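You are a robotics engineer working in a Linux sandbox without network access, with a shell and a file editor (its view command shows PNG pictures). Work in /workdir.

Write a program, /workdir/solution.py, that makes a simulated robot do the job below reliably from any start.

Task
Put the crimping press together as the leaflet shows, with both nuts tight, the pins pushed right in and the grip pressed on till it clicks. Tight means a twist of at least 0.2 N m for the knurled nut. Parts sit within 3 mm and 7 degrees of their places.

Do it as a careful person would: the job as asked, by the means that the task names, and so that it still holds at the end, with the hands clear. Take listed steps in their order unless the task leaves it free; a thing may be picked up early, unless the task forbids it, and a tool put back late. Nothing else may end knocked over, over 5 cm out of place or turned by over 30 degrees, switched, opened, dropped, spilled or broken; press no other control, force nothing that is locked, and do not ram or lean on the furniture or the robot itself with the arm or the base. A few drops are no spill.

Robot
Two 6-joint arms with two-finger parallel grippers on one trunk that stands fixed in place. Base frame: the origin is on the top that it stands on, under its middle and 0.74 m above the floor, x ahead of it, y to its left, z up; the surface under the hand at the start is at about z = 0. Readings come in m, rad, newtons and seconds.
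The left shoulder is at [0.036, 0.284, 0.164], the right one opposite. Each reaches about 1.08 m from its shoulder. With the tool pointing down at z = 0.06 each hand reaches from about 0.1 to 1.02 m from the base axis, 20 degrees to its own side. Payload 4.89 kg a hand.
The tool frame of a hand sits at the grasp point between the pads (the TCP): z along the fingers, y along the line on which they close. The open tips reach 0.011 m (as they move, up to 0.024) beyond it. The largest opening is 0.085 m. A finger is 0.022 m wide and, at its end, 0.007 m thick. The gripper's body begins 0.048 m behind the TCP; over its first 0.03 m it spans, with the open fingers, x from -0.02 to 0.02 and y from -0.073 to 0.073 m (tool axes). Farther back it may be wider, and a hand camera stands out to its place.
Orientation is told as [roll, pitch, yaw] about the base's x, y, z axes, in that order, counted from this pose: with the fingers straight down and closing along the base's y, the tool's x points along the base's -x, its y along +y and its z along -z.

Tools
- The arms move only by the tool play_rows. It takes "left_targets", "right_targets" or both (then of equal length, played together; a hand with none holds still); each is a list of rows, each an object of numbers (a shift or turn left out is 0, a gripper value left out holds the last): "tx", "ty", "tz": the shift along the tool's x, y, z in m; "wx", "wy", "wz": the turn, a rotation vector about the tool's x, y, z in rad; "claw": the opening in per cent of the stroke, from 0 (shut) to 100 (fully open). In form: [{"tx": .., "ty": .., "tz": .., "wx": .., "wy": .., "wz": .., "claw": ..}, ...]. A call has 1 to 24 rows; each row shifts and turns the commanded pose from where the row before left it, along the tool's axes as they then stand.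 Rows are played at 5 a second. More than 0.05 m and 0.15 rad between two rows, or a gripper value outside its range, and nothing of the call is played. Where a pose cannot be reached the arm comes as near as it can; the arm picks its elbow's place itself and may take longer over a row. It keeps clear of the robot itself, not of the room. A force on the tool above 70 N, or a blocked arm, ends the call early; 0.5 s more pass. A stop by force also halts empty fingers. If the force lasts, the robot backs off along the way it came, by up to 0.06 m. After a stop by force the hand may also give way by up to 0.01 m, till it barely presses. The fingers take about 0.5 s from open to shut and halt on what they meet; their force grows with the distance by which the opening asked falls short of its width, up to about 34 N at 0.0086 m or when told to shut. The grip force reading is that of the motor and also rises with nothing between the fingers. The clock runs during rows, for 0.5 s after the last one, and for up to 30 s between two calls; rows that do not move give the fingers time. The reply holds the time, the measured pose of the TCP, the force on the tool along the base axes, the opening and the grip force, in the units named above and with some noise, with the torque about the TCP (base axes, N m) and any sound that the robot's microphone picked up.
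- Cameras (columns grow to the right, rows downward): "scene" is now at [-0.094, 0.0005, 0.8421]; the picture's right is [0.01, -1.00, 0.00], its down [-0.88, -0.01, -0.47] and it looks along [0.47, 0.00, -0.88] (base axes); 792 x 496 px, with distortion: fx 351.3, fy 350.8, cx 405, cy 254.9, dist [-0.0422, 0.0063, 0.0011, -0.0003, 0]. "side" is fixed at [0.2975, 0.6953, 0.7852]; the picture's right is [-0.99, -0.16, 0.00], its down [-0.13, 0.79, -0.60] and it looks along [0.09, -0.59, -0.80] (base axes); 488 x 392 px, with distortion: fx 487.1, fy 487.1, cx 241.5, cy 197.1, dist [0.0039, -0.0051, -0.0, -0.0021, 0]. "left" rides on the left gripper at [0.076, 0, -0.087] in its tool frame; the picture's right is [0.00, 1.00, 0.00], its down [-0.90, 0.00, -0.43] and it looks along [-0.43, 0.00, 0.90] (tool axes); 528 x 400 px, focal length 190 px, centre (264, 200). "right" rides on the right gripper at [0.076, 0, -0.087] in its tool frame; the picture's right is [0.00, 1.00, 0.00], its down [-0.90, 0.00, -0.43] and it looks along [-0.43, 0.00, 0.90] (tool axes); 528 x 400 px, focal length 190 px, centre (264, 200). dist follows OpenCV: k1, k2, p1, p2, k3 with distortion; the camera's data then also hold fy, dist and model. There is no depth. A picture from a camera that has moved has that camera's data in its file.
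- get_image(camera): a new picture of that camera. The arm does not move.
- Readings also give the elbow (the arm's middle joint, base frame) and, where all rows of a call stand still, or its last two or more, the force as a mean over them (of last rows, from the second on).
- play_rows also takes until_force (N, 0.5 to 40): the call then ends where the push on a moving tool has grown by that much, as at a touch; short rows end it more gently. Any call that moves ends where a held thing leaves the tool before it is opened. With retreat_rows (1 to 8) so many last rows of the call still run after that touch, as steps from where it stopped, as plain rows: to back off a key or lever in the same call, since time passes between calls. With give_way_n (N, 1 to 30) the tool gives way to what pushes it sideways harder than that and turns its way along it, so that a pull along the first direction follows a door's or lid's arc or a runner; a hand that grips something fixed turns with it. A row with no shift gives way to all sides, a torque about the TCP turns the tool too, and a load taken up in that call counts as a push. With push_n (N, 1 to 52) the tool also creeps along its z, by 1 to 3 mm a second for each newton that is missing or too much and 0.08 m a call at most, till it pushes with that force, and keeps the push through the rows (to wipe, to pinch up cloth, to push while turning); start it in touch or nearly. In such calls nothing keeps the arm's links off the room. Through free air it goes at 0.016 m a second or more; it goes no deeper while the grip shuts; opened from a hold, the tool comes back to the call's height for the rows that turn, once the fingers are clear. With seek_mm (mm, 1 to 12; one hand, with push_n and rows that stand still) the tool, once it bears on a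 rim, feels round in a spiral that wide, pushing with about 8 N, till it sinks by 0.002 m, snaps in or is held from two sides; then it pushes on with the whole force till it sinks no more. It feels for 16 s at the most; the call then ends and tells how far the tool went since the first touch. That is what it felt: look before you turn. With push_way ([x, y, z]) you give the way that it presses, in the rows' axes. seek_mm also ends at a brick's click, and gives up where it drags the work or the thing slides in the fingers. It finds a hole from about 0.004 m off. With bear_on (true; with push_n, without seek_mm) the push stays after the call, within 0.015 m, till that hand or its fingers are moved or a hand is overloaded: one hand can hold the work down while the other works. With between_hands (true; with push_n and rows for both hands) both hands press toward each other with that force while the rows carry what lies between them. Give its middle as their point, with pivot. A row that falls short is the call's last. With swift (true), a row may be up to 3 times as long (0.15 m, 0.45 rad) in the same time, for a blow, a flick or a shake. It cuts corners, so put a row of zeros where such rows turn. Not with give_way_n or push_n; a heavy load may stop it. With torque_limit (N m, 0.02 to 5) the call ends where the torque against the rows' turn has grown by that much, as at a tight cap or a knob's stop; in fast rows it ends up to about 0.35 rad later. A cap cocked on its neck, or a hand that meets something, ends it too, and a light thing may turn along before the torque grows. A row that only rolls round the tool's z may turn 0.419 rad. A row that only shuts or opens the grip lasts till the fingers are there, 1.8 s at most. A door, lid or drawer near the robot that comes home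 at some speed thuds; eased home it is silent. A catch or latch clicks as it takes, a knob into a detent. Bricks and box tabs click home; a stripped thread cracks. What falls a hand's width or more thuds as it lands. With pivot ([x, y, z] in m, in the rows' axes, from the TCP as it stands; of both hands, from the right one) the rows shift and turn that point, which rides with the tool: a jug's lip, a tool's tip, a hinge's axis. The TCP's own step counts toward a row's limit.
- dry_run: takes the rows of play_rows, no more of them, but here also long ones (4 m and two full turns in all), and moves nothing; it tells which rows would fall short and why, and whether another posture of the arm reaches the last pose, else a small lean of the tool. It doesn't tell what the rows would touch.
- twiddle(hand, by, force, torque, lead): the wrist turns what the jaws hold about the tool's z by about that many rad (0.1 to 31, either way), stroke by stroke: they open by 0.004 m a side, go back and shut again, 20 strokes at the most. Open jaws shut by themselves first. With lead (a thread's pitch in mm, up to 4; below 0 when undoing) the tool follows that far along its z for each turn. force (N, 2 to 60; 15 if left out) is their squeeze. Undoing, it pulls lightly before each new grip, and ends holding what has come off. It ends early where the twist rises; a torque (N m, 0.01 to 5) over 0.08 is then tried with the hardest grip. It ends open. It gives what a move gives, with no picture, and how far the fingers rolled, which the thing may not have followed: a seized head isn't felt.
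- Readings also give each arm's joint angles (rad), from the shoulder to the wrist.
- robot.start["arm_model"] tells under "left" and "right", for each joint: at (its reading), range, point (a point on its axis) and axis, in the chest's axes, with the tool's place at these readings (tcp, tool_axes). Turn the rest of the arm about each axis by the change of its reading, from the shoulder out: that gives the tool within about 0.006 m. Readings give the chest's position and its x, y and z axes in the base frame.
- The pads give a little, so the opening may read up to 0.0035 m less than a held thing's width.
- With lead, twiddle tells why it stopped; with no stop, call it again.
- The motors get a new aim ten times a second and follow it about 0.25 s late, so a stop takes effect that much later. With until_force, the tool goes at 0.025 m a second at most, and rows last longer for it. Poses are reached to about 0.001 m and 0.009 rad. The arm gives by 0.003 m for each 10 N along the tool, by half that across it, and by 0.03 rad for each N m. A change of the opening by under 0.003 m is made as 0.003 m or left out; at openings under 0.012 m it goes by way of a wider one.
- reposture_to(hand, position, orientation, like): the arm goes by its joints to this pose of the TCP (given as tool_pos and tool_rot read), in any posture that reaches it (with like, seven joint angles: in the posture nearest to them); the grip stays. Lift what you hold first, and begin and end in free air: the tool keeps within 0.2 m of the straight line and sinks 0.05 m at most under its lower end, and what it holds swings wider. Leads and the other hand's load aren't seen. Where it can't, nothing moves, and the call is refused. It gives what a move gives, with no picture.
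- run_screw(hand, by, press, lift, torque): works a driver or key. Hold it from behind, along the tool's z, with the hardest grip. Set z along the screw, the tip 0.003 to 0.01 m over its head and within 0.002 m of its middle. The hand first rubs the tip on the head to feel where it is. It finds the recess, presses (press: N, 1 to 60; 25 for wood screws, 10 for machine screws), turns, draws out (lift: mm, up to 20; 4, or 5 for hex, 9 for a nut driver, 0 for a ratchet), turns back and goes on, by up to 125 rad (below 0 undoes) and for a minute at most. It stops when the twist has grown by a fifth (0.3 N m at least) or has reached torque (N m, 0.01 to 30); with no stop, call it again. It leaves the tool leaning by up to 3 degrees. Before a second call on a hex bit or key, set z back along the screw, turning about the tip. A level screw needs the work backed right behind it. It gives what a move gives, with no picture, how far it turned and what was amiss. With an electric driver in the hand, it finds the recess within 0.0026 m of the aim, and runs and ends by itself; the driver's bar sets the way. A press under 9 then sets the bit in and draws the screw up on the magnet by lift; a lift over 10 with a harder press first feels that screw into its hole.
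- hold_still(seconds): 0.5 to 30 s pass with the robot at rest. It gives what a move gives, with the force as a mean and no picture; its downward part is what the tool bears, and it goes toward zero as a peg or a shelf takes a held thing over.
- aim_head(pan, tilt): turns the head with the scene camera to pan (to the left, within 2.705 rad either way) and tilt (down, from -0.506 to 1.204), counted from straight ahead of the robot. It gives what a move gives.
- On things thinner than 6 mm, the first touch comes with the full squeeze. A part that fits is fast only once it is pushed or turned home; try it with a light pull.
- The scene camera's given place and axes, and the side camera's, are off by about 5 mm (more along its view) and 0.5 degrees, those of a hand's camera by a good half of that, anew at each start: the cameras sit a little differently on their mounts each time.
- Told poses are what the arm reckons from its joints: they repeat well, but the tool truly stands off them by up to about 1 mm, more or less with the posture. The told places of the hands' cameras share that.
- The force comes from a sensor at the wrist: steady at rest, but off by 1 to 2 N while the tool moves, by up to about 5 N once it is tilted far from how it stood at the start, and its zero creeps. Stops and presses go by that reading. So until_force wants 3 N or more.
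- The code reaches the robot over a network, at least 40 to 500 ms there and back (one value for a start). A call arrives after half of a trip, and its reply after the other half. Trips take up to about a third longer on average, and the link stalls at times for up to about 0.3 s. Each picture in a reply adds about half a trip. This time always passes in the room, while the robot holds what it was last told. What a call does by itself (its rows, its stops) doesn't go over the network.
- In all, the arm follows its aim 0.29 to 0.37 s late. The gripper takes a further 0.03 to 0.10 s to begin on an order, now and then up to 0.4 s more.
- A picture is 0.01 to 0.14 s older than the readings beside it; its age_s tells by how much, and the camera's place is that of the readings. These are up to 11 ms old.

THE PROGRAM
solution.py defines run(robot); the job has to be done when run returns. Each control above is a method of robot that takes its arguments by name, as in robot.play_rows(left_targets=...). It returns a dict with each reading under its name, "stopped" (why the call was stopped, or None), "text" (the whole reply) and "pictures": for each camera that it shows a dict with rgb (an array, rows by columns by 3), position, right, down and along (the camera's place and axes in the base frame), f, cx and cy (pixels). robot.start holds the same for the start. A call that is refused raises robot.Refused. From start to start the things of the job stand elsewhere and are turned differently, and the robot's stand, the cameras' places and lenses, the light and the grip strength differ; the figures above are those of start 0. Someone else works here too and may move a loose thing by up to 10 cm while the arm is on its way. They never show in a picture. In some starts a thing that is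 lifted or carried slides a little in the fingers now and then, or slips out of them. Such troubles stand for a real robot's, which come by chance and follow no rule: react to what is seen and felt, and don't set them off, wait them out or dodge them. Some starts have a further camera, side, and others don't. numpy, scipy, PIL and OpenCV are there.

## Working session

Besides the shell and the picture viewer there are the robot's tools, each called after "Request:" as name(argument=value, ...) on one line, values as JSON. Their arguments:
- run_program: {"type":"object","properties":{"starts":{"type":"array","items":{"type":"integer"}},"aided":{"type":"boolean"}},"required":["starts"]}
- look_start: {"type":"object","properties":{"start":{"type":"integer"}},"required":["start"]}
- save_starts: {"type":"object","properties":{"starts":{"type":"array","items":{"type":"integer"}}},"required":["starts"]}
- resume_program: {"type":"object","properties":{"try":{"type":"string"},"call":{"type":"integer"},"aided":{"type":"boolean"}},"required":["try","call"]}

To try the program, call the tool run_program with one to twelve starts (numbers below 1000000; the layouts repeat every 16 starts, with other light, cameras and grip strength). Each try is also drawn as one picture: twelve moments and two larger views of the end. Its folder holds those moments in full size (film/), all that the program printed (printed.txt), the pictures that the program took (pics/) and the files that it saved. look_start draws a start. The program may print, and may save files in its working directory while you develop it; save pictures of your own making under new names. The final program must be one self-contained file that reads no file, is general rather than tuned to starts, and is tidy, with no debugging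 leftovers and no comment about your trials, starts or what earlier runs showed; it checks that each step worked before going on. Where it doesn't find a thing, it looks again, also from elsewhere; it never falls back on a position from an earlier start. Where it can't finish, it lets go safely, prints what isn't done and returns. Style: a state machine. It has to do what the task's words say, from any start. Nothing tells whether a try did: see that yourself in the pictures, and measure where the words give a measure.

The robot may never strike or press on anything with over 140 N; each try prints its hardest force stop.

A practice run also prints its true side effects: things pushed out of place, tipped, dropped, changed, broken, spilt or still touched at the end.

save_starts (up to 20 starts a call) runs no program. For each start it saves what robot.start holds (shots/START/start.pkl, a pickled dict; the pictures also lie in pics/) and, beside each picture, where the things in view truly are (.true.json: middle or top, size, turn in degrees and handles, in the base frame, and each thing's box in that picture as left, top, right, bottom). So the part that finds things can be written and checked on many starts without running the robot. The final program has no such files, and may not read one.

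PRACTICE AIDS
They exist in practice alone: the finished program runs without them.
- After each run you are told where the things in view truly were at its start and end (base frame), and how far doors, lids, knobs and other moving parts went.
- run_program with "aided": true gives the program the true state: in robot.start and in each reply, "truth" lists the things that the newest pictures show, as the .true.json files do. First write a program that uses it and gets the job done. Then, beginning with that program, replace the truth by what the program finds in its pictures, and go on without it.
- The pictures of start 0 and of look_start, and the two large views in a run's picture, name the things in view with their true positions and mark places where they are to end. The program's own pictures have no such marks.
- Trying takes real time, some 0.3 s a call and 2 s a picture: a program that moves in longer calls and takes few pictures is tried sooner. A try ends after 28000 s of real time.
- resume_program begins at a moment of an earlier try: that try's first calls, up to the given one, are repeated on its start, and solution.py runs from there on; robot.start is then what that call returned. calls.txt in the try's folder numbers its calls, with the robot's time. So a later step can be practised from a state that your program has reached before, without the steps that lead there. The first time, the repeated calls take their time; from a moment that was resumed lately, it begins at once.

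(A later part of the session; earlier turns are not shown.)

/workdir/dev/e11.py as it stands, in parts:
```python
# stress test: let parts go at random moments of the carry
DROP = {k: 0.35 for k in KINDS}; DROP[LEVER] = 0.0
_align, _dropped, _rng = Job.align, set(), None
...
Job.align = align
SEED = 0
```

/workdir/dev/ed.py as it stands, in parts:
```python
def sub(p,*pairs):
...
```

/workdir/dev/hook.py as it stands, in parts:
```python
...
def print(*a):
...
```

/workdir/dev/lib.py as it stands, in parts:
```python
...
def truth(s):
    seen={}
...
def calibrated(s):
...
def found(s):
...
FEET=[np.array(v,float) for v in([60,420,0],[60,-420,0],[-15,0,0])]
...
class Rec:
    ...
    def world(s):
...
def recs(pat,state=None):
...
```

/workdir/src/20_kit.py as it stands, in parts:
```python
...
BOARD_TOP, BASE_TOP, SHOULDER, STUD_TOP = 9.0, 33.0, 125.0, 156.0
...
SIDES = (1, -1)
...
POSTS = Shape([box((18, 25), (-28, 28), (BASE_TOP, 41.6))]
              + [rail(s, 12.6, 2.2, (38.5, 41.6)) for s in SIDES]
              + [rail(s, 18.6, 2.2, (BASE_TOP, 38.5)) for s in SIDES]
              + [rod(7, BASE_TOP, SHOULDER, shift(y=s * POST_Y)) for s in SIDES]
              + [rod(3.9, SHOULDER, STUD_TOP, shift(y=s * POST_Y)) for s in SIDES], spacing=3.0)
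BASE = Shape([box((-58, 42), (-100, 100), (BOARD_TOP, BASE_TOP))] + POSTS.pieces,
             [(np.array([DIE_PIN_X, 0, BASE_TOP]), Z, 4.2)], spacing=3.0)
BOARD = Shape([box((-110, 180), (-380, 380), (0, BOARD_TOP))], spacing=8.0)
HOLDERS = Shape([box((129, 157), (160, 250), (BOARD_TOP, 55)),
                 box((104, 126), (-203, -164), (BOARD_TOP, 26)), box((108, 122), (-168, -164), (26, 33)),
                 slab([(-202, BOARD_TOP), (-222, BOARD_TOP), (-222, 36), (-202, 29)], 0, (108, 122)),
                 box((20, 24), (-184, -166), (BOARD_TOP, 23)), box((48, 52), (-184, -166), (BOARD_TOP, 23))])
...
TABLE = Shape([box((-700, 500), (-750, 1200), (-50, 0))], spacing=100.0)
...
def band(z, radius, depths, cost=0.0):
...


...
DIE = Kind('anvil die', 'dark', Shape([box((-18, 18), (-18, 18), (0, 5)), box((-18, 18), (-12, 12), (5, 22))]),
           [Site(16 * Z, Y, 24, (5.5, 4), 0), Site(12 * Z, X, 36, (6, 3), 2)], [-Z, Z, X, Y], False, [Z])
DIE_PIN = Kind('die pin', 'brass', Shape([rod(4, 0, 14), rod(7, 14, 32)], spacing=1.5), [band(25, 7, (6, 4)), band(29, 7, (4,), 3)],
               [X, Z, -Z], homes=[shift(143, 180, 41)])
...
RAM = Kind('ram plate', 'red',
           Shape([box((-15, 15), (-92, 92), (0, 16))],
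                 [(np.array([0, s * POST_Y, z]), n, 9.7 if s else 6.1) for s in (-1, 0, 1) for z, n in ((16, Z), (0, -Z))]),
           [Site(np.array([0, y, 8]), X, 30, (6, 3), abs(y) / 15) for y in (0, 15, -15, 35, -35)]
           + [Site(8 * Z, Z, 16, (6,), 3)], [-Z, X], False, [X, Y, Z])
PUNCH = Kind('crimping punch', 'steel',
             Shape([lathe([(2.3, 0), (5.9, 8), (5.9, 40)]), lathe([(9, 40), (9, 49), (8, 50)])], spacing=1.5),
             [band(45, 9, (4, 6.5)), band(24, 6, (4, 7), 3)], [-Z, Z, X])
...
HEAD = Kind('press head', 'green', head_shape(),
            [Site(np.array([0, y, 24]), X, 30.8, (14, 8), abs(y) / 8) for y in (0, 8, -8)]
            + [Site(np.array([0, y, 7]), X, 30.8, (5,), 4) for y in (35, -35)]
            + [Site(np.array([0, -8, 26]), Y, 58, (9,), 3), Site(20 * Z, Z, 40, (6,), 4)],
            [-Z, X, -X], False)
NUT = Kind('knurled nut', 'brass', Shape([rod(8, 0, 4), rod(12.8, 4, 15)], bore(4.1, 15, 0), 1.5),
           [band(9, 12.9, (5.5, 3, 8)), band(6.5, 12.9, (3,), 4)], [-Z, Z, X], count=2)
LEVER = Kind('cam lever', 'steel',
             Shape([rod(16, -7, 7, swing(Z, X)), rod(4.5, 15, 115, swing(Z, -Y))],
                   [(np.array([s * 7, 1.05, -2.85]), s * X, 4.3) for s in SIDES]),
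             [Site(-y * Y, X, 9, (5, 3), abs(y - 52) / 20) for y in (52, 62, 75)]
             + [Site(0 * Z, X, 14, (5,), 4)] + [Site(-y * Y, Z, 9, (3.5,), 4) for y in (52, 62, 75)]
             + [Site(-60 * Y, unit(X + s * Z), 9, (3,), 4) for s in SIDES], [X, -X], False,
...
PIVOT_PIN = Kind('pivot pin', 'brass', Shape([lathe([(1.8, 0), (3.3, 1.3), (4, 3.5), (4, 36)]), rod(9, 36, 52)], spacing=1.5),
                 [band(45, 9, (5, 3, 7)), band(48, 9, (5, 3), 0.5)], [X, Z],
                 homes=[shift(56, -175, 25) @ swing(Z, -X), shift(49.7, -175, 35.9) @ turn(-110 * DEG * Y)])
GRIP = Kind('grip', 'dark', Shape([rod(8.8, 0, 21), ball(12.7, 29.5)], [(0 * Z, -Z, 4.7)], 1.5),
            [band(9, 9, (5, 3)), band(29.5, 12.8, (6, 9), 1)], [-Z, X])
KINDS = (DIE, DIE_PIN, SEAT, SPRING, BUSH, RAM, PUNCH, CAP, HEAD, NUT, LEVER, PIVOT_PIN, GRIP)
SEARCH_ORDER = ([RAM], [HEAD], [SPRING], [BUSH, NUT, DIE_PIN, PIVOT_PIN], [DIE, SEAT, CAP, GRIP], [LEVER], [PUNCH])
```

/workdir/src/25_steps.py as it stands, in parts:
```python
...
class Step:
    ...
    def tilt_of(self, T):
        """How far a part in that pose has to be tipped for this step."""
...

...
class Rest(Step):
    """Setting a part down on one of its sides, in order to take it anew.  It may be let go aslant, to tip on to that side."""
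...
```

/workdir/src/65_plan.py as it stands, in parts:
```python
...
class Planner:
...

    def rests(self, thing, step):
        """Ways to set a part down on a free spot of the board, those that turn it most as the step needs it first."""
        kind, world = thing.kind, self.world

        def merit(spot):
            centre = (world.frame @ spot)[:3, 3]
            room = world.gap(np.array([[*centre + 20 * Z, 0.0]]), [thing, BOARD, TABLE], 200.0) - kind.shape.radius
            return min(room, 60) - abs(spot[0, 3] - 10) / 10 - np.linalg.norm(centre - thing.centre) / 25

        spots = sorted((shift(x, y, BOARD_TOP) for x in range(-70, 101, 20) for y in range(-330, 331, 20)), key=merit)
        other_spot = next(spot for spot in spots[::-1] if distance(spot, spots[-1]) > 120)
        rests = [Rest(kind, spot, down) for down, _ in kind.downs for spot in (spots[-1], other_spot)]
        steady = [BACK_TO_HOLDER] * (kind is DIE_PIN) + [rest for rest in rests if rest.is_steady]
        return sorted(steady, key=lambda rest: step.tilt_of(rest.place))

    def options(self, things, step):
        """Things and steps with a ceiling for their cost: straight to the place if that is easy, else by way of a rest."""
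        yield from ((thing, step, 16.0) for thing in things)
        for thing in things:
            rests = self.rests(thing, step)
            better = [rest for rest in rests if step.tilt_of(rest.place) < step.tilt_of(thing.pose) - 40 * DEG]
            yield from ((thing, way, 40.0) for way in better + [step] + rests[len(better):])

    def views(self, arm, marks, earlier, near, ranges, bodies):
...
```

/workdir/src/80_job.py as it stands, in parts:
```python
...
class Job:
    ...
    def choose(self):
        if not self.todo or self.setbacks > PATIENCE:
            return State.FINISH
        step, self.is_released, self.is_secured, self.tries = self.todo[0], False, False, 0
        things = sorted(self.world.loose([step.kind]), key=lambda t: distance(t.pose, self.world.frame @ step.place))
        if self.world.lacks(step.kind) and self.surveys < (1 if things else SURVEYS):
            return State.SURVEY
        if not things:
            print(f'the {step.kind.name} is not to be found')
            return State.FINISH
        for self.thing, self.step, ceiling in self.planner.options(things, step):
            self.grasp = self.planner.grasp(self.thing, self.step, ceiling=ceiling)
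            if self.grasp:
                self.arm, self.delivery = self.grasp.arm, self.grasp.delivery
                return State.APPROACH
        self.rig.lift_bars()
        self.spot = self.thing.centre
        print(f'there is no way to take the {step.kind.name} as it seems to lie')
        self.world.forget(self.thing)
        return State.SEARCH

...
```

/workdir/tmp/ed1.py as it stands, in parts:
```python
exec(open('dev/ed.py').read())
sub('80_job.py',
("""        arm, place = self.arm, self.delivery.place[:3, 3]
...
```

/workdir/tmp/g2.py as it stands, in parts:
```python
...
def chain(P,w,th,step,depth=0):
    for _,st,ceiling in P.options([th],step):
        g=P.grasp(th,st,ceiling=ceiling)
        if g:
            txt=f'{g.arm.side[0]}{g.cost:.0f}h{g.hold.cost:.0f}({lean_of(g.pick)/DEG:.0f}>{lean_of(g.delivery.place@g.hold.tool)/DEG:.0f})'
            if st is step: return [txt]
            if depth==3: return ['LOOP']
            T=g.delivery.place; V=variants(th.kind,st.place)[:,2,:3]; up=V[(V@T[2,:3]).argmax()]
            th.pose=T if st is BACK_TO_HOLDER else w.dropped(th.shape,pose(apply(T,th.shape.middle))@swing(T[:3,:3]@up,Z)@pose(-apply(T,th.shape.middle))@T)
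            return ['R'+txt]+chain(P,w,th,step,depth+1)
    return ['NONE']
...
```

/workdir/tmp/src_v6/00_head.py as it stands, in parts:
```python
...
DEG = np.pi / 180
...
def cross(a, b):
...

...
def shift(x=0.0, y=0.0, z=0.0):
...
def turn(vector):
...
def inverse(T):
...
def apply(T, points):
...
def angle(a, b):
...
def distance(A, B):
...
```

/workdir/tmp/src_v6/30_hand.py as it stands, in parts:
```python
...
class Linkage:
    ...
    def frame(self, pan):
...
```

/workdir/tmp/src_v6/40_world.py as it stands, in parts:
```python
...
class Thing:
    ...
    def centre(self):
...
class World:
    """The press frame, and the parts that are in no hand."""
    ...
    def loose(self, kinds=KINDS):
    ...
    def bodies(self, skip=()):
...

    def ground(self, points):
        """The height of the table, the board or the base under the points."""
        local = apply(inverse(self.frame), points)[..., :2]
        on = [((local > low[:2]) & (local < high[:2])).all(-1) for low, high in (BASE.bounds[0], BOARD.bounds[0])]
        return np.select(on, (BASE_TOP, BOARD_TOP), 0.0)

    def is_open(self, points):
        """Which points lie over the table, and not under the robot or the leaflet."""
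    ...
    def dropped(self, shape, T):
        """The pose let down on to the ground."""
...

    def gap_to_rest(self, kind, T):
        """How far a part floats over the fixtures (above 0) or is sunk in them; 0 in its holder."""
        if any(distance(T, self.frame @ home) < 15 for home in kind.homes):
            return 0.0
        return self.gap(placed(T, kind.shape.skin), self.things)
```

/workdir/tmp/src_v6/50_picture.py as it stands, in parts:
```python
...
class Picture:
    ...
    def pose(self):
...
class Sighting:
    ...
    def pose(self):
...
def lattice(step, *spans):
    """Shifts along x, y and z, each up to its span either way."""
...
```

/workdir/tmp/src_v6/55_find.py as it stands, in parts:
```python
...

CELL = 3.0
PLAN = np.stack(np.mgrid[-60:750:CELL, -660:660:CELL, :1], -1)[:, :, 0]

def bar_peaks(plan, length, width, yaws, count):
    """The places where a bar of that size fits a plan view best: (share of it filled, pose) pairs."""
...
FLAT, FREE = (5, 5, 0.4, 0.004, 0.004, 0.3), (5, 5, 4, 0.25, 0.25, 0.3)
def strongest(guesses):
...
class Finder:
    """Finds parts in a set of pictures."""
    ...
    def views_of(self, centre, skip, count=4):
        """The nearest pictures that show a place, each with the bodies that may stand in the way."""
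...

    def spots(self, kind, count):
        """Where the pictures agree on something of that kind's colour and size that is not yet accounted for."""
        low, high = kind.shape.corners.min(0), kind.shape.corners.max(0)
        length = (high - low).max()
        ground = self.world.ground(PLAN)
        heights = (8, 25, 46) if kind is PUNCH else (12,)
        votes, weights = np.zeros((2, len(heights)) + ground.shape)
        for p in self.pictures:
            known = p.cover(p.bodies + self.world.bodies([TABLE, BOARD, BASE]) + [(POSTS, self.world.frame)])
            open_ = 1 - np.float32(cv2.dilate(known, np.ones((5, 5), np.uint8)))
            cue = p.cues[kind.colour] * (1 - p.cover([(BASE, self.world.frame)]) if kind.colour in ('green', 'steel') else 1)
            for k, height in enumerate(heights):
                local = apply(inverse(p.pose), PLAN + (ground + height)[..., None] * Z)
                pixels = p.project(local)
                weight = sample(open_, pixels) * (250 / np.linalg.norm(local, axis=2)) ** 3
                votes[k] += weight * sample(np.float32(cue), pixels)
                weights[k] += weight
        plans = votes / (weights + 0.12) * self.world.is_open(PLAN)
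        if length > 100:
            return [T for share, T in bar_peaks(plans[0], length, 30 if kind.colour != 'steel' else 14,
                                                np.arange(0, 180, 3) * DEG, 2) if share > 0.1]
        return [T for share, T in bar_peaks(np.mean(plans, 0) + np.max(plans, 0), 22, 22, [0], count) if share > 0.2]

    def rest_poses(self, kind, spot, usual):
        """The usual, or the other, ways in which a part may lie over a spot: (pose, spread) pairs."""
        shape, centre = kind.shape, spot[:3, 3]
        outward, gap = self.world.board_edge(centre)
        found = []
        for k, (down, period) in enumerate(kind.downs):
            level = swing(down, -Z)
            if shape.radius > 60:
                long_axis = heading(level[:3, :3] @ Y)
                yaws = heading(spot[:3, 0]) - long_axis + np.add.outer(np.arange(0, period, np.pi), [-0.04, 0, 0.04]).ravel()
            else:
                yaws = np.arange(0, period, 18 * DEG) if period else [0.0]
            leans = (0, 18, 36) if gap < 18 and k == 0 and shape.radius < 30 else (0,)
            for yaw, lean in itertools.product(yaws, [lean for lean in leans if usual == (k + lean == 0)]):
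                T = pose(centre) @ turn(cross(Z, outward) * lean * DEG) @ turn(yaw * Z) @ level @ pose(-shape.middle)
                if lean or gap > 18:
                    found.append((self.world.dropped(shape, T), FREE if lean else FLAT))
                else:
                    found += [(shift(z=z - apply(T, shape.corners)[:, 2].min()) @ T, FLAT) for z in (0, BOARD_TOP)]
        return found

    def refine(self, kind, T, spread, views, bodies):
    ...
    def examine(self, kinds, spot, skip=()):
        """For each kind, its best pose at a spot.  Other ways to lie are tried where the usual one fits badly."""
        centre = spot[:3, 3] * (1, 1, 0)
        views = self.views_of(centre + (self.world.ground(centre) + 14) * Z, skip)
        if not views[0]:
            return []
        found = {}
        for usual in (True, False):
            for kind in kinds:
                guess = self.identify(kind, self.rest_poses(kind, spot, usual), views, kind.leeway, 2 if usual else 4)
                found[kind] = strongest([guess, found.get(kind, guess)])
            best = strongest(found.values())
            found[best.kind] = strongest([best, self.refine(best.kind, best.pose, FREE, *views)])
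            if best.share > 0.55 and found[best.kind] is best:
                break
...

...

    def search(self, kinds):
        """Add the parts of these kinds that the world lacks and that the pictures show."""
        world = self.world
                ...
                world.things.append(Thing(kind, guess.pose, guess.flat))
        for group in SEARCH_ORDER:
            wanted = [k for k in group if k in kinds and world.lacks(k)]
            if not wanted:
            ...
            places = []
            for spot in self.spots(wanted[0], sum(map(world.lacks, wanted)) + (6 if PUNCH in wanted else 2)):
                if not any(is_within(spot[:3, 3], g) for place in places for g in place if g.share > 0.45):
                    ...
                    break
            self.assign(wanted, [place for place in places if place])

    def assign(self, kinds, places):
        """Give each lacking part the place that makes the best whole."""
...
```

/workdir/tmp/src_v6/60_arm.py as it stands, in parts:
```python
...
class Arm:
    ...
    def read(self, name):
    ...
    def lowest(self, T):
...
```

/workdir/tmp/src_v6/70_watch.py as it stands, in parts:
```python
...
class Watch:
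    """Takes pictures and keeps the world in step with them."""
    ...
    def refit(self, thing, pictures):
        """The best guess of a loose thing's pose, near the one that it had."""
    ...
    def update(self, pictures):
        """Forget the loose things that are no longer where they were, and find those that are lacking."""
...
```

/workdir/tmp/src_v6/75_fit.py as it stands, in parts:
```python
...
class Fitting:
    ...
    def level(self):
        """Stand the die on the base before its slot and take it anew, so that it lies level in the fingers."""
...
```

```bash
cd /workdir && python3 - <<'E'
exec(open('dev/ed.py').read())
sub('40_world.py',
('''        """The height of the table, the board or the base under the points."""
        local = apply(inverse(self.frame), points)[..., :2]
        on = [((local > low[:2]) & (local < high[:2])).all(-1) for low, high in (BASE.bounds[0], BOARD.bounds[0])]
        return np.select(on, (BASE_TOP, BOARD_TOP), 0.0)
''','''        """The height of the table, the board or the base under the points; for points above a ledge, of that."""
        heights = np.zeros(np.shape(points)[:-1])
        for k, (shape, T) in enumerate([(BOARD, self.frame), (BASE, self.frame)] + self.ledges()):
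            low, high = shape.bounds[0] + (T[2, 3] - self.frame[2, 3]) * Z
            local = apply(inverse(self.frame), points)
            over = ((local > low) & (local < high))[..., :2].all(-1) & ((k < 2) | (local[..., 2] > high[2] - 3))
            heights = np.maximum(heights, over * high[2])
        return heights
'''),
('''    def ground(self, points):
''','''    def ledges(self):
        """The bodies on whose first piece a fallen part may come to lie."""
        return [(HOLDERS, self.frame)] + [(t.shape, t.pose) for t in self.things if t.fitted and t.kind in (RAM, HEAD)]

    def ground(self, points):
'''),
('''    def gap_to_rest(self, kind, T):
        """How far a part floats over the fixtures (above 0) or is sunk in them; 0 in its holder."""
''','''    def settled(self, shape, T):
        """The pose let down on to the ground, and tipped till its middle lies lowest."""
        middle = pose(apply(T, shape.middle))
        for step in (12, 8, 6, 4, 3, 2, 1):
            tipped = [middle @ turn(by * DEG) @ inverse(middle) @ T for by in lattice(step / 2, step, step, 0)]
            T = min((self.dropped(shape, each) for each in tipped), key=lambda each: apply(each, shape.middle)[2])
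            middle = pose(apply(T, shape.middle))
        return T

    def gap_to_rest(self, kind, T):
        """How far a part floats over the fixtures and the press (above 0) or is sunk in them; 0 in its holder."""
'''),
("kind.shape.skin), self.things)","kind.shape.skin), self.loose())"))
sub('55_find.py',
('''    def spots(self, kind, count):
        """Where the pictures agree on something of that kind's colour and size that is not yet accounted for."""
''','''    def spots(self, kind, count, level):
        """Where the pictures agree on something new of that kind's colour and size: on the ground, or on ledges below a level."""
'''),
("ground = self.world.ground(PLAN)\n","ground = self.world.ground(PLAN + level * Z)\n        backdrop = [TABLE, BOARD, BASE] + [HOLDERS, *(t for t in self.world.things if t.kind in (RAM, HEAD))] * (level > 0)\n"),
("self.world.bodies([TABLE, BOARD, BASE]) + [(POSTS","self.world.bodies(backdrop) + [(POSTS"),
("* self.world.is_open(PLAN)\n","* (ground > self.world.ground(PLAN) if level else self.world.is_open(PLAN))\n"),
("            return [T for share, T in bar_peaks(plans[0], length, 30 if kind.colour != 'steel' else 14,\n                                                np.arange(0, 180, 3) * DEG, 2) if share > 0.1]\n        return [T for share, T in bar_peaks(np.mean(plans, 0) + np.max(plans, 0), 22, 22, [0], count) if share > 0.2]\n",
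 "            peaks = bar_peaks(plans[0], length, 30 if kind.colour != 'steel' else 14, np.arange(0, 180, 3) * DEG, 2)\n        else:\n            peaks = bar_peaks((np.mean(plans, 0) + np.max(plans, 0)) / 2, 22, 22, [0], count)\n        return [shift(z=level) @ T for share, T in peaks if share > 0.1]\n"),
("""            leans = (0, 18, 36) if gap < 18 and k == 0 and shape.radius < 30 else (0,)
            for yaw, lean in itertools.product(yaws, [lean for lean in leans if usual == (k + lean == 0)]):
                T = pose(centre) @ turn(cross(Z, outward) * lean * DEG) @ turn(yaw * Z) @ level @ pose(-shape.middle)
                if lean or gap > 18:
""","""            leans = (0, 18, 36) if gap < 18 and k == 0 and shape.radius < 30 else (0,)
            for yaw, lean in itertools.product(yaws, leans):
                T = pose(centre) @ turn(cross(Z, outward) * lean * DEG) @ turn(yaw * Z) @ level @ pose(-shape.middle)
                if not usual and shape.radius > 60 and np.ptp(self.world.ground(apply(T, shape.corners))) > 15:
                    found.append((self.world.settled(shape, T), FREE))
                if usual != (k + lean == 0):
                    continue
                if lean or gap > 18:
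"""),
("""        centre = spot[:3, 3] * (1, 1, 0)
        views = self.views_of(centre + (self.world.ground(centre) + 14) * Z, skip)
""","""        views = self.views_of(np.r_[spot[:2, 3], self.world.ground(spot[:3, 3]) + 14], skip)
"""),
("    def search(self, kinds):\n","    def search(self, kinds, level=0):\n"),
("(6 if PUNCH in wanted else 2)):","(6 if PUNCH in wanted else 2), level):"),
)
E
cat > tmp/j4.py <<'E'
exec(open('/workdir/dev/lib.py').read())
for s,a,b,kind in [(129,400,410,HEAD),(129,411,446,HEAD),(129,452,459,HEAD),(129,460,490,HEAD),(131,63,71,DIE_PIN),(131,72,103,DIE_PIN),(140,515,530,NUT),(140,531,570,NUT)]:
    rs=[r for r in recs(f'023_start{s}') if a<=r.call<=b]; w=rs[-1].world
    w.things=[t for t in w.things if t.kind is not kind or t.fitted]; n=len(w.things); t0=time.time()
    f=Finder(w,[r.picture for r in rs]); f.search([kind]); t1=time.time(); m=len(w.things); f.search([kind],300)
    print(s,a,len(rs),set(r.state for r in rs),m-n,[(t.centre.round(),round(angle(t.pose[:3,2],Z)/DEG),round(Watch(rs[-1].rig,None).refit(t,f.views_of(t.centre,[t])[0]).share,2)) for t in w.things[n:]],round(t1-t0,1),round(time.time()-t1,1),flush=True)
E
OMP_NUM_THREADS=1 python3 tmp/j4.py
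```

```text
129 400 3 {'search'} 1 [(array([424., -71.,  33.]), 115, np.float64(0.68))] 7.6 0.4
129 411 16 {'survey'} 1 [(array([424., -71.,  33.]), 115, np.float64(1.08))] 8.8 0.6
129 452 3 {'search'} 1 [(array([424., -71.,  33.]), 115, np.float64(0.75))] 7.2 0.4
129 460 14 {'survey'} 1 [(array([424., -71.,  33.]), 115, np.float64(0.84))] 10.1 0.7
131 63 3 {'search'} 0 [(array([464., 132.,  62.]), 90, np.float64(0.58))] 0.5 0.9
131 72 15 {'survey'} 0 [(array([464., 131.,  62.]), 90, np.float64(0.63))] 1.3 1.2Traceback (most recent call last):
  File "/workdir/tmp/j4.py", line 6, in <module>
    print(s,a,len(rs),set(r.state for r in rs),m-n,[(t.centre.round(),round(angle(t.pose[:3,2],Z)/DEG),round(Watch(rs[-1].rig,None).refit(t,f.views_of(t.centre,[t])[0]).share,2)) for t in w.things[n:]],round(t1-t0,1),round(time.time()-t1,1),flush=True)
                                                                                                             ~~~~~~~~~~~~~~~~~~~~~~~~~~~~^^^^^^^^^^^^^^^^^^^^^^^^^^^^^^^
  File "/workdir/src/70_watch.py", line 65, in refit
    guesses = [finder.identify(thing.kind, [(thing.pose, spread)], views, span, 1)
               ~~~~~~~~~~~~~~~^^^^^^^^^^^^^^^^^^^^^^^^^^^^^^^^^^^^^^^^^^^^^^^^^^^^
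  File "/workdir/src/55_find.py", line 176, in identify
    ranked.append((-support.max(), len(ranked), pose(shifts[support.argmax()]) @ T, spread))
                    ^^^^^^^^^^^
AttributeError: 'int' object has no attribute 'max'
```

```bash
cd /workdir && grep -n "DROP knurled\|TRUE\|search\|survey\|nut" runs/023_start140/notes.txt | tail -14 | cut -c1-150; sed -i 's/round(Watch(rs\[-1\].rig,None).refit(t,f.views_of(t.centre,\[t\])\[0\]).share,2)/round(Watch(rs[-1].rig,None).refit(t,f.views_of(t.centre,[t])[0] or f.pictures).share,2)/; s/for s,a,b,kind in \[.*\]:/for s,a,b,kind in eval(sys.argv[1]):/' tmp/j4.py; OMP_NUM_THREADS=1 python3 tmp/j4.py "[(140,515,530,NUT),(140,531,570,NUT),(140,571,600,NUT)]"
```

```text
252:TRUE [([321, -28, 147], 0), ([236, -289, 17], 0)]
253:ALIGN: the knurled nut slipped from the fingers
260:the knurled nut is not in its place
261:  [461 1041s] search [319.98  11.05 138.56] lacks ['knurled nut']
262:  [497 1108s] survey [320.22 -65.    -0.41] lacks ['knurled nut']
263:  [497 1108s] == knurled nut  right cost 3.8 hold 0.6 lean 10->10 short 0.0 [ 236. -289.   17.]
266:  [508 1138s] TRUE held [-0.06 -0.07 -0.12] tilt 1 0.2
290:the knurled nut is in
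291:  [584 1306s] survey [320.22 -65.    -0.41] lacks ['knurled nut']
292:  [614 1366s] survey [320.22 -65.    -0.41] lacks ['knurled nut']
293:  [644 1423s] survey [320.22 -65.    -0.41] lacks ['knurled nut']
294:  [672 1481s] survey [320.22 -65.    -0.41] lacks ['knurled nut']
295:the knurled nut is not to be found
296:not done: knurled nut, cam lever, pivot pin, grip
140 515 3 {'check'} 1 [(array([374.,  10.,  22.]), 79, np.float64(0.65)), (array([321., -28., 147.]), 0, np.float64(0.66))] 2.2 0.9
140 531 8 {'check', 'survey'} 0 [(array([331., -32., 146.]), 0, np.float64(0.83))] 1.7 0.8
140 571 14 {'survey'} 0 [(array([331., -32., 146.]), 0, np.float64(0.58))] 1.9 0.8
```

```bash
cd /workdir && python3 - <<'E'
exec(open('dev/ed.py').read())
sub('55_find.py',
("    def search(self, kinds, level=0):\n","    def search(self, kinds):\n"),
("        for group in SEARCH_ORDER:\n","        for level, group in itertools.product((0, ALOFT), SEARCH_ORDER):\n"),
("self.assign(wanted, [place for place in places if place])","self.assign(wanted, [place for place in places if place and (not level or strongest(place).share > 0.3)])"),
("CELL = 3.0\n","CELL, ALOFT = 3.0, 300.0\n"),
)
sub('65_plan.py',
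('''        """Ways to set a part down on a free spot of the board, those that turn it most as the step needs it first."""
''','''        """Ways to set a part down on either half of the board, those that turn it most as the step needs it first."""
'''),
('''        spots = sorted((shift(x, y, BOARD_TOP) for x in range(-70, 101, 20) for y in range(-330, 331, 20)), key=merit)
        other_spot = next(spot for spot in spots[::-1] if distance(spot, spots[-1]) > 120)
        rests = [Rest(kind, spot, down) for down, _ in kind.downs for spot in (spots[-1], other_spot)]
''','''        spots = [max((shift(x, s * y, BOARD_TOP) for x in range(-70, 101, 20) for y in range(110, 331, 20)), key=merit) for s in SIDES]
        rests = [Rest(kind, spot, down) for down, _ in kind.downs for spot in sorted(spots, key=merit, reverse=True)]
'''),
('''        """Things and steps with a ceiling for their cost: straight to the place if that is easy, else by way of a rest."""
''','''        """Things and steps with a ceiling for their cost: straight to the place if that is easy, else by way of a rest.

        A rest that leaves the part lying as it does is best far from here, where the other arm can take over.
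        """
'''),
('''            yield from ((thing, way, 40.0) for way in better + [step] + rests[len(better):])
''','''            others = sorted(rests[len(better):], key=lambda rest: (round(step.tilt_of(rest.place)), rest.is_beside(thing, self.world.frame)))
            yield from ((thing, way, 40.0) for way in better + [step] + others)
'''))
E
grep -n "def options" -A14 src/65_plan.py; cat tmp/p5.sh; sed -n 1,30p tmp/t5.py
```

```text
164:    def options(self, things, step):
165-        """Things and steps with a ceiling for their cost: straight to the place if that is easy, else by way of a rest.
166-
167-        A rest that leaves the part lying as it does is best far from here, where the other arm can take over.
168-        """
169-        yield from ((thing, step, 16.0) for thing in things)
170-        for thing in things:
171-            rests = self.rests(thing, step)
172-            better = [rest for rest in rests if step.tilt_of(rest.place) < step.tilt_of(thing.pose) - 40 * DEG]
173-            others = sorted(rests[len(better):], key=lambda rest: (round(step.tilt_of(rest.place)), rest.is_beside(thing, self.world.frame)))
174-            yield from ((thing, way, 40.0) for way in better + [step] + others)
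175-
176-    def views(self, arm, marks, earlier, near, ranges, bodies):
177-        """Tool poses from which the camera sees some points well and from another side than the earlier eyes, best first."""
178-        options, centre = [], marks.mean(0)
export OMP_NUM_THREADS=1 OPENBLAS_NUM_THREADS=1; (python3 tmp/t5.py 0 1 2 3 4 5 6 7 > tmp/o1.txt 2>&1 & python3 tmp/t5.py 8 9 10 11 12 13 14 15 > tmp/o2.txt 2>&1; wait); cat tmp/o1.txt tmp/o2.txt
exec(open('dev/lib.py').read())
FEET=[np.array(v,float) for v in([60,420,0],[60,-420,0],[-15,0,0])]
for s in map(int,sys.argv[1:] or range(16)):
    G,pics=calibrated(s); t=time.time()
    w=World(G,FEET); f=Finder(w,pics); f.search(KINDS); dt=time.time()-t
    out=[]; used=set()
    def sh(th):
        g=[g for g in f.log if g.pose is th.pose]; return '%.2f'%g[0].share if g else 'h'
    for n,c,t in truth(s):
        cand=[(np.linalg.norm(th.centre-c),i) for i,th in enumerate(w.things) if th.kind.name==n]
        if not cand or min(cand)[0]>12: out.append(f'MISSED {n} {c}'); continue
        e,i=min(cand); th=w.things[i]; used.add(i); tilt=angle(th.pose[:3,2],Z)/DEG
        if len(th.kind.symmetries)>1 and th.kind is not DIE: tilt=min(tilt,180-tilt)
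        bad=e>2.5+(th.kind is LEVER) or (abs(tilt-t['tilt'])>8 and th.kind is not LEVER)
        if bad or (sh(th)!='h' and float(sh(th))<0.3): out.append(f"{n} e={e:.1f} tilt {tilt:.0f}/{t['tilt']} sh {sh(th)}")
    for i,th in enumerate(w.things):
        if i not in used: out.append(f'+{th.kind.name} {th.centre.round()} t{angle(th.pose[:3,2],Z)/DEG:.0f} sh {sh(th)}')
    print(s,'%.0fs'%dt,'; '.join(out),flush=True)
    pickle.dump(([(t.kind.name,t.pose) for t in w.things],[(g.evidence,g.share,g.kind.name,g.pose) for g in f.log]),open(f'tmp/found{s}.pkl','wb'))
```

```bash
cd /workdir && python3 - <<'E'
exec(open('dev/ed.py').read())
sub('65_plan.py',
("    def rests(self, thing, step):\n","    def rests(self, thing, step, far=False):\n"),
("for y in range(110, 331, 20)), key=merit) for s in SIDES]\n","for y in range(10, 331, 20)), key=merit) for s in SIDES]\n        spots.sort(key=lambda spot: distance(world.frame @ spot, thing.pose), reverse=far)\n"),
("for spot in sorted(spots, key=merit, reverse=True)]","for spot in spots]"),
('''            rests = self.rests(thing, step)
            better = [rest for rest in rests if step''','''            better = [rest for rest in self.rests(thing, step) if step'''),
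('''            others = sorted(rests[len(better):], key=lambda rest: (round(step.tilt_of(rest.place)), rest.is_beside(thing, self.world.frame)))
''','''            others = self.rests(thing, step, far=True)[len(better):]
'''))
sub('20_kit.py',("[band(45, 9, (5, 3, 7)), band(48, 9, (5, 3), 0.5)]","[band(45, 9, (5, 3, 7)), band(48, 9, (5, 3), 0.5), band(22, 4, (4,), 5)]"))
E
cat > tmp/t5b.py <<'E'
exec(open('dev/lib.py').read())
for s in map(int,sys.argv[1:] or range(16)):
    G,pics=calibrated(s); t=time.time()
    w=World(G,FEET); f=Finder(w,pics); f.search(KINDS); dt=time.time()-t
    out=[]; used=set()
    for n,c,t in truth(s):
        cand=[(np.linalg.norm(th.centre-c),i) for i,th in enumerate(w.things) if th.kind.name==n]
        if not cand or min(cand)[0]>12: out.append(f'MISSED {n} {c}'); continue
        e,i=min(cand); th=w.things[i]; used.add(i); tilt=angle(th.pose[:3,2],Z)/DEG
        if len(th.kind.symmetries)>1 and th.kind is not DIE: tilt=min(tilt,180-tilt)
        if e>2.5+(th.kind is LEVER) or (abs(tilt-t['tilt'])>8 and th.kind is not LEVER): out.append(f"{n} e={e:.1f} tilt {tilt:.0f}/{t['tilt']}")
    for i,th in enumerate(w.things):
        if i not in used and th.kind is not GRIP: out.append(f'+{th.kind.name} {th.centre.round()}')
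    print(s,'%.0fs'%dt,len(w.things),'; '.join(out),flush=True)
E
export OMP_NUM_THREADS=1; (python3 tmp/t5b.py 0 1 2 3 4 5 6 7 > tmp/o1.txt 2>&1 & python3 tmp/t5b.py 8 9 10 11 12 13 14 15 > tmp/o2.txt 2>&1; wait); cat tmp/o1.txt tmp/o2.txt;  (timeout 400 python3 tmp/t8.py 0 1 2 3 4 5 6 7 > tmp/o1.txt 2>&1 & timeout 400 python3 tmp/t8.py 8 9 10 11 12 13 14 15 > tmp/o2.txt 2>&1; wait); cat tmp/o1.txt tmp/o2.txt | grep -v "^   total" | cut -c1-150
```

```text
0 36s 16 MISSED crimping punch [537. 283.   7.]
1 25s 17 
2 26s 17 
3 34s 17 
4 27s 17 
5 29s 17 
6 34s 17 
7 27s 17 
8 29s 17 
9 30s 17 
10 31s 17 
11 33s 17 
12 30s 17 
13 37s 17 
14 26s 17 
15 30s 17 MISSED crimping punch [215. 250.  34.]; +crimping punch [539. 259.  26.]
start 0
   crimping punch not found
start 1
start 2
   thrust cap       r cost 11.7 hold 2.0 w12+11 pick lean 40 yaw 58 | end lean 40 yaw -0 short 0.0 dc 3.1 t 4.2 at [ 144. -327.   16.]
start 3
start 4
   return spring    l cost 14.2 hold 2.0 w21+11 pick lean 31 yaw -7 | end lean 60 yaw -0 short 0.0 dc 6.0 t 1.8 at [485. 262.  10.]
start 5
start 6
   spring seat      l cost 7.9 hold 2.0 w24+11 pick lean 11 yaw -8 | end lean 30 yaw -0 short 0.0 dc 2.7 t 9.1 at [203.  90.  11.]
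   thrust cap       l cost 13.6 hold 2.0 w12+11 pick lean 30 yaw 1 | end lean 30 yaw -0 short 0.0 dc 2.0 t 5.9 at [ 177. -399.   15.]
   knurled nut      r cost 18.1 hold 0.6 w26+11 pick lean 13 yaw 0 | end lean 100 yaw 90 short 0.0 dc 14.6 t 3.7 at [ 194. -250.   12.]
start 7
   thrust cap       r cost 15.5 hold 1.4 w12+11 pick lean 40 yaw 10 | end lean 70 yaw -0 short 0.0 dc 7.7 t 4.4 at [ 194. -410.   18.]
start 8
   anvil die       REST l cost 7.3 hold 2.0 w36+11 pick lean 10 yaw -49 | end lean 10 yaw 60 short 0 dc 1.6 t 11.1 at [211. 277.  20.]
   return spring    r cost 14.3 hold 0.6 w21+11 pick lean 12 yaw 1 | end lean 80 yaw -60 short 0.0 dc 9.7 t 5.3 at [ 179. -169.   10.]
start 9
   anvil die        r cost 11.6 hold 0.6 w24+11 pick lean 10 yaw -154 | end lean 10 yaw 0 short 0.0 dc 1.2 t 1.6 at [226. 312.  20.]
   knurled nut     REST r cost 10.3 hold 0.0 w26+11 pick lean 9 yaw -4 | end lean 55 yaw -0 short 4 dc 5.6 t 1.7 at [ 197. -236.   12.]
start 10
start 11
start 12
   spring seat      l cost 6.5 hold 1.4 w24+11 pick lean 0 yaw -2 | end lean 0 yaw 0 short 54.0 dc 2.8 t 8.7 at [198.  74.   6.]
start 13
   knurled nut      r cost 12.8 hold 5.4 w26+11 pick lean 18 yaw 36 | end lean 30 yaw 0 short 0.0 dc 2.0 t 1.1 at [ 201. -283.    9.]
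start 14
start 15
   return spring    l cost 13.4 hold 0.6 w21+11 pick lean 13 yaw -2 | end lean 80 yaw 45 short 0.0 dc 9.7 t 2.2 at [174. 132.  10.]
```

```bash
cd /workdir && python3 - <<'E'
exec(open('dev/ed.py').read())
sub('65_plan.py',
("    def options(self, things, step):\n","    def options(self, things, step, far=False):\n"),
("        A rest that leaves the part lying as it does is best far from here, where the other arm can take over.\n","        With far, a rest that does not turn the part is sought on the board's other half, where the other arm can take over.\n"),
("self.rests(thing, step, far=True)","self.rests(thing, step, far)"))
sub('80_job.py',("self.planner.options(things, step):","self.planner.options(things, step, far=self.setbacks > 0):"))
E
sed -i 's/P.options(\[th\],step)/P.options([th],step,True)/' tmp/g2.py
cat > dev/e12.py <<'E'
# stress test: die pin and lever are always let go on the way; few others
exec(open('/workdir/dev/e11.py').read())
E
python3 - <<'E'
s=open('/workdir/dev/e11.py').read().replace("DROP = {k: 0.35 for k in KINDS}; DROP[LEVER] = 0.0","DROP = {k: 0.0 for k in KINDS}; DROP.update({LEVER: 1.0, DIE_PIN: 1.0, PIVOT_PIN: 0.5})").replace("SEED = 0","SEED = 1")
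open('/workdir/dev/e12.py','w').write(s)
E
python3 dev/mk.py stop=2 dev/e12.py
```

```text
2318 lines
```

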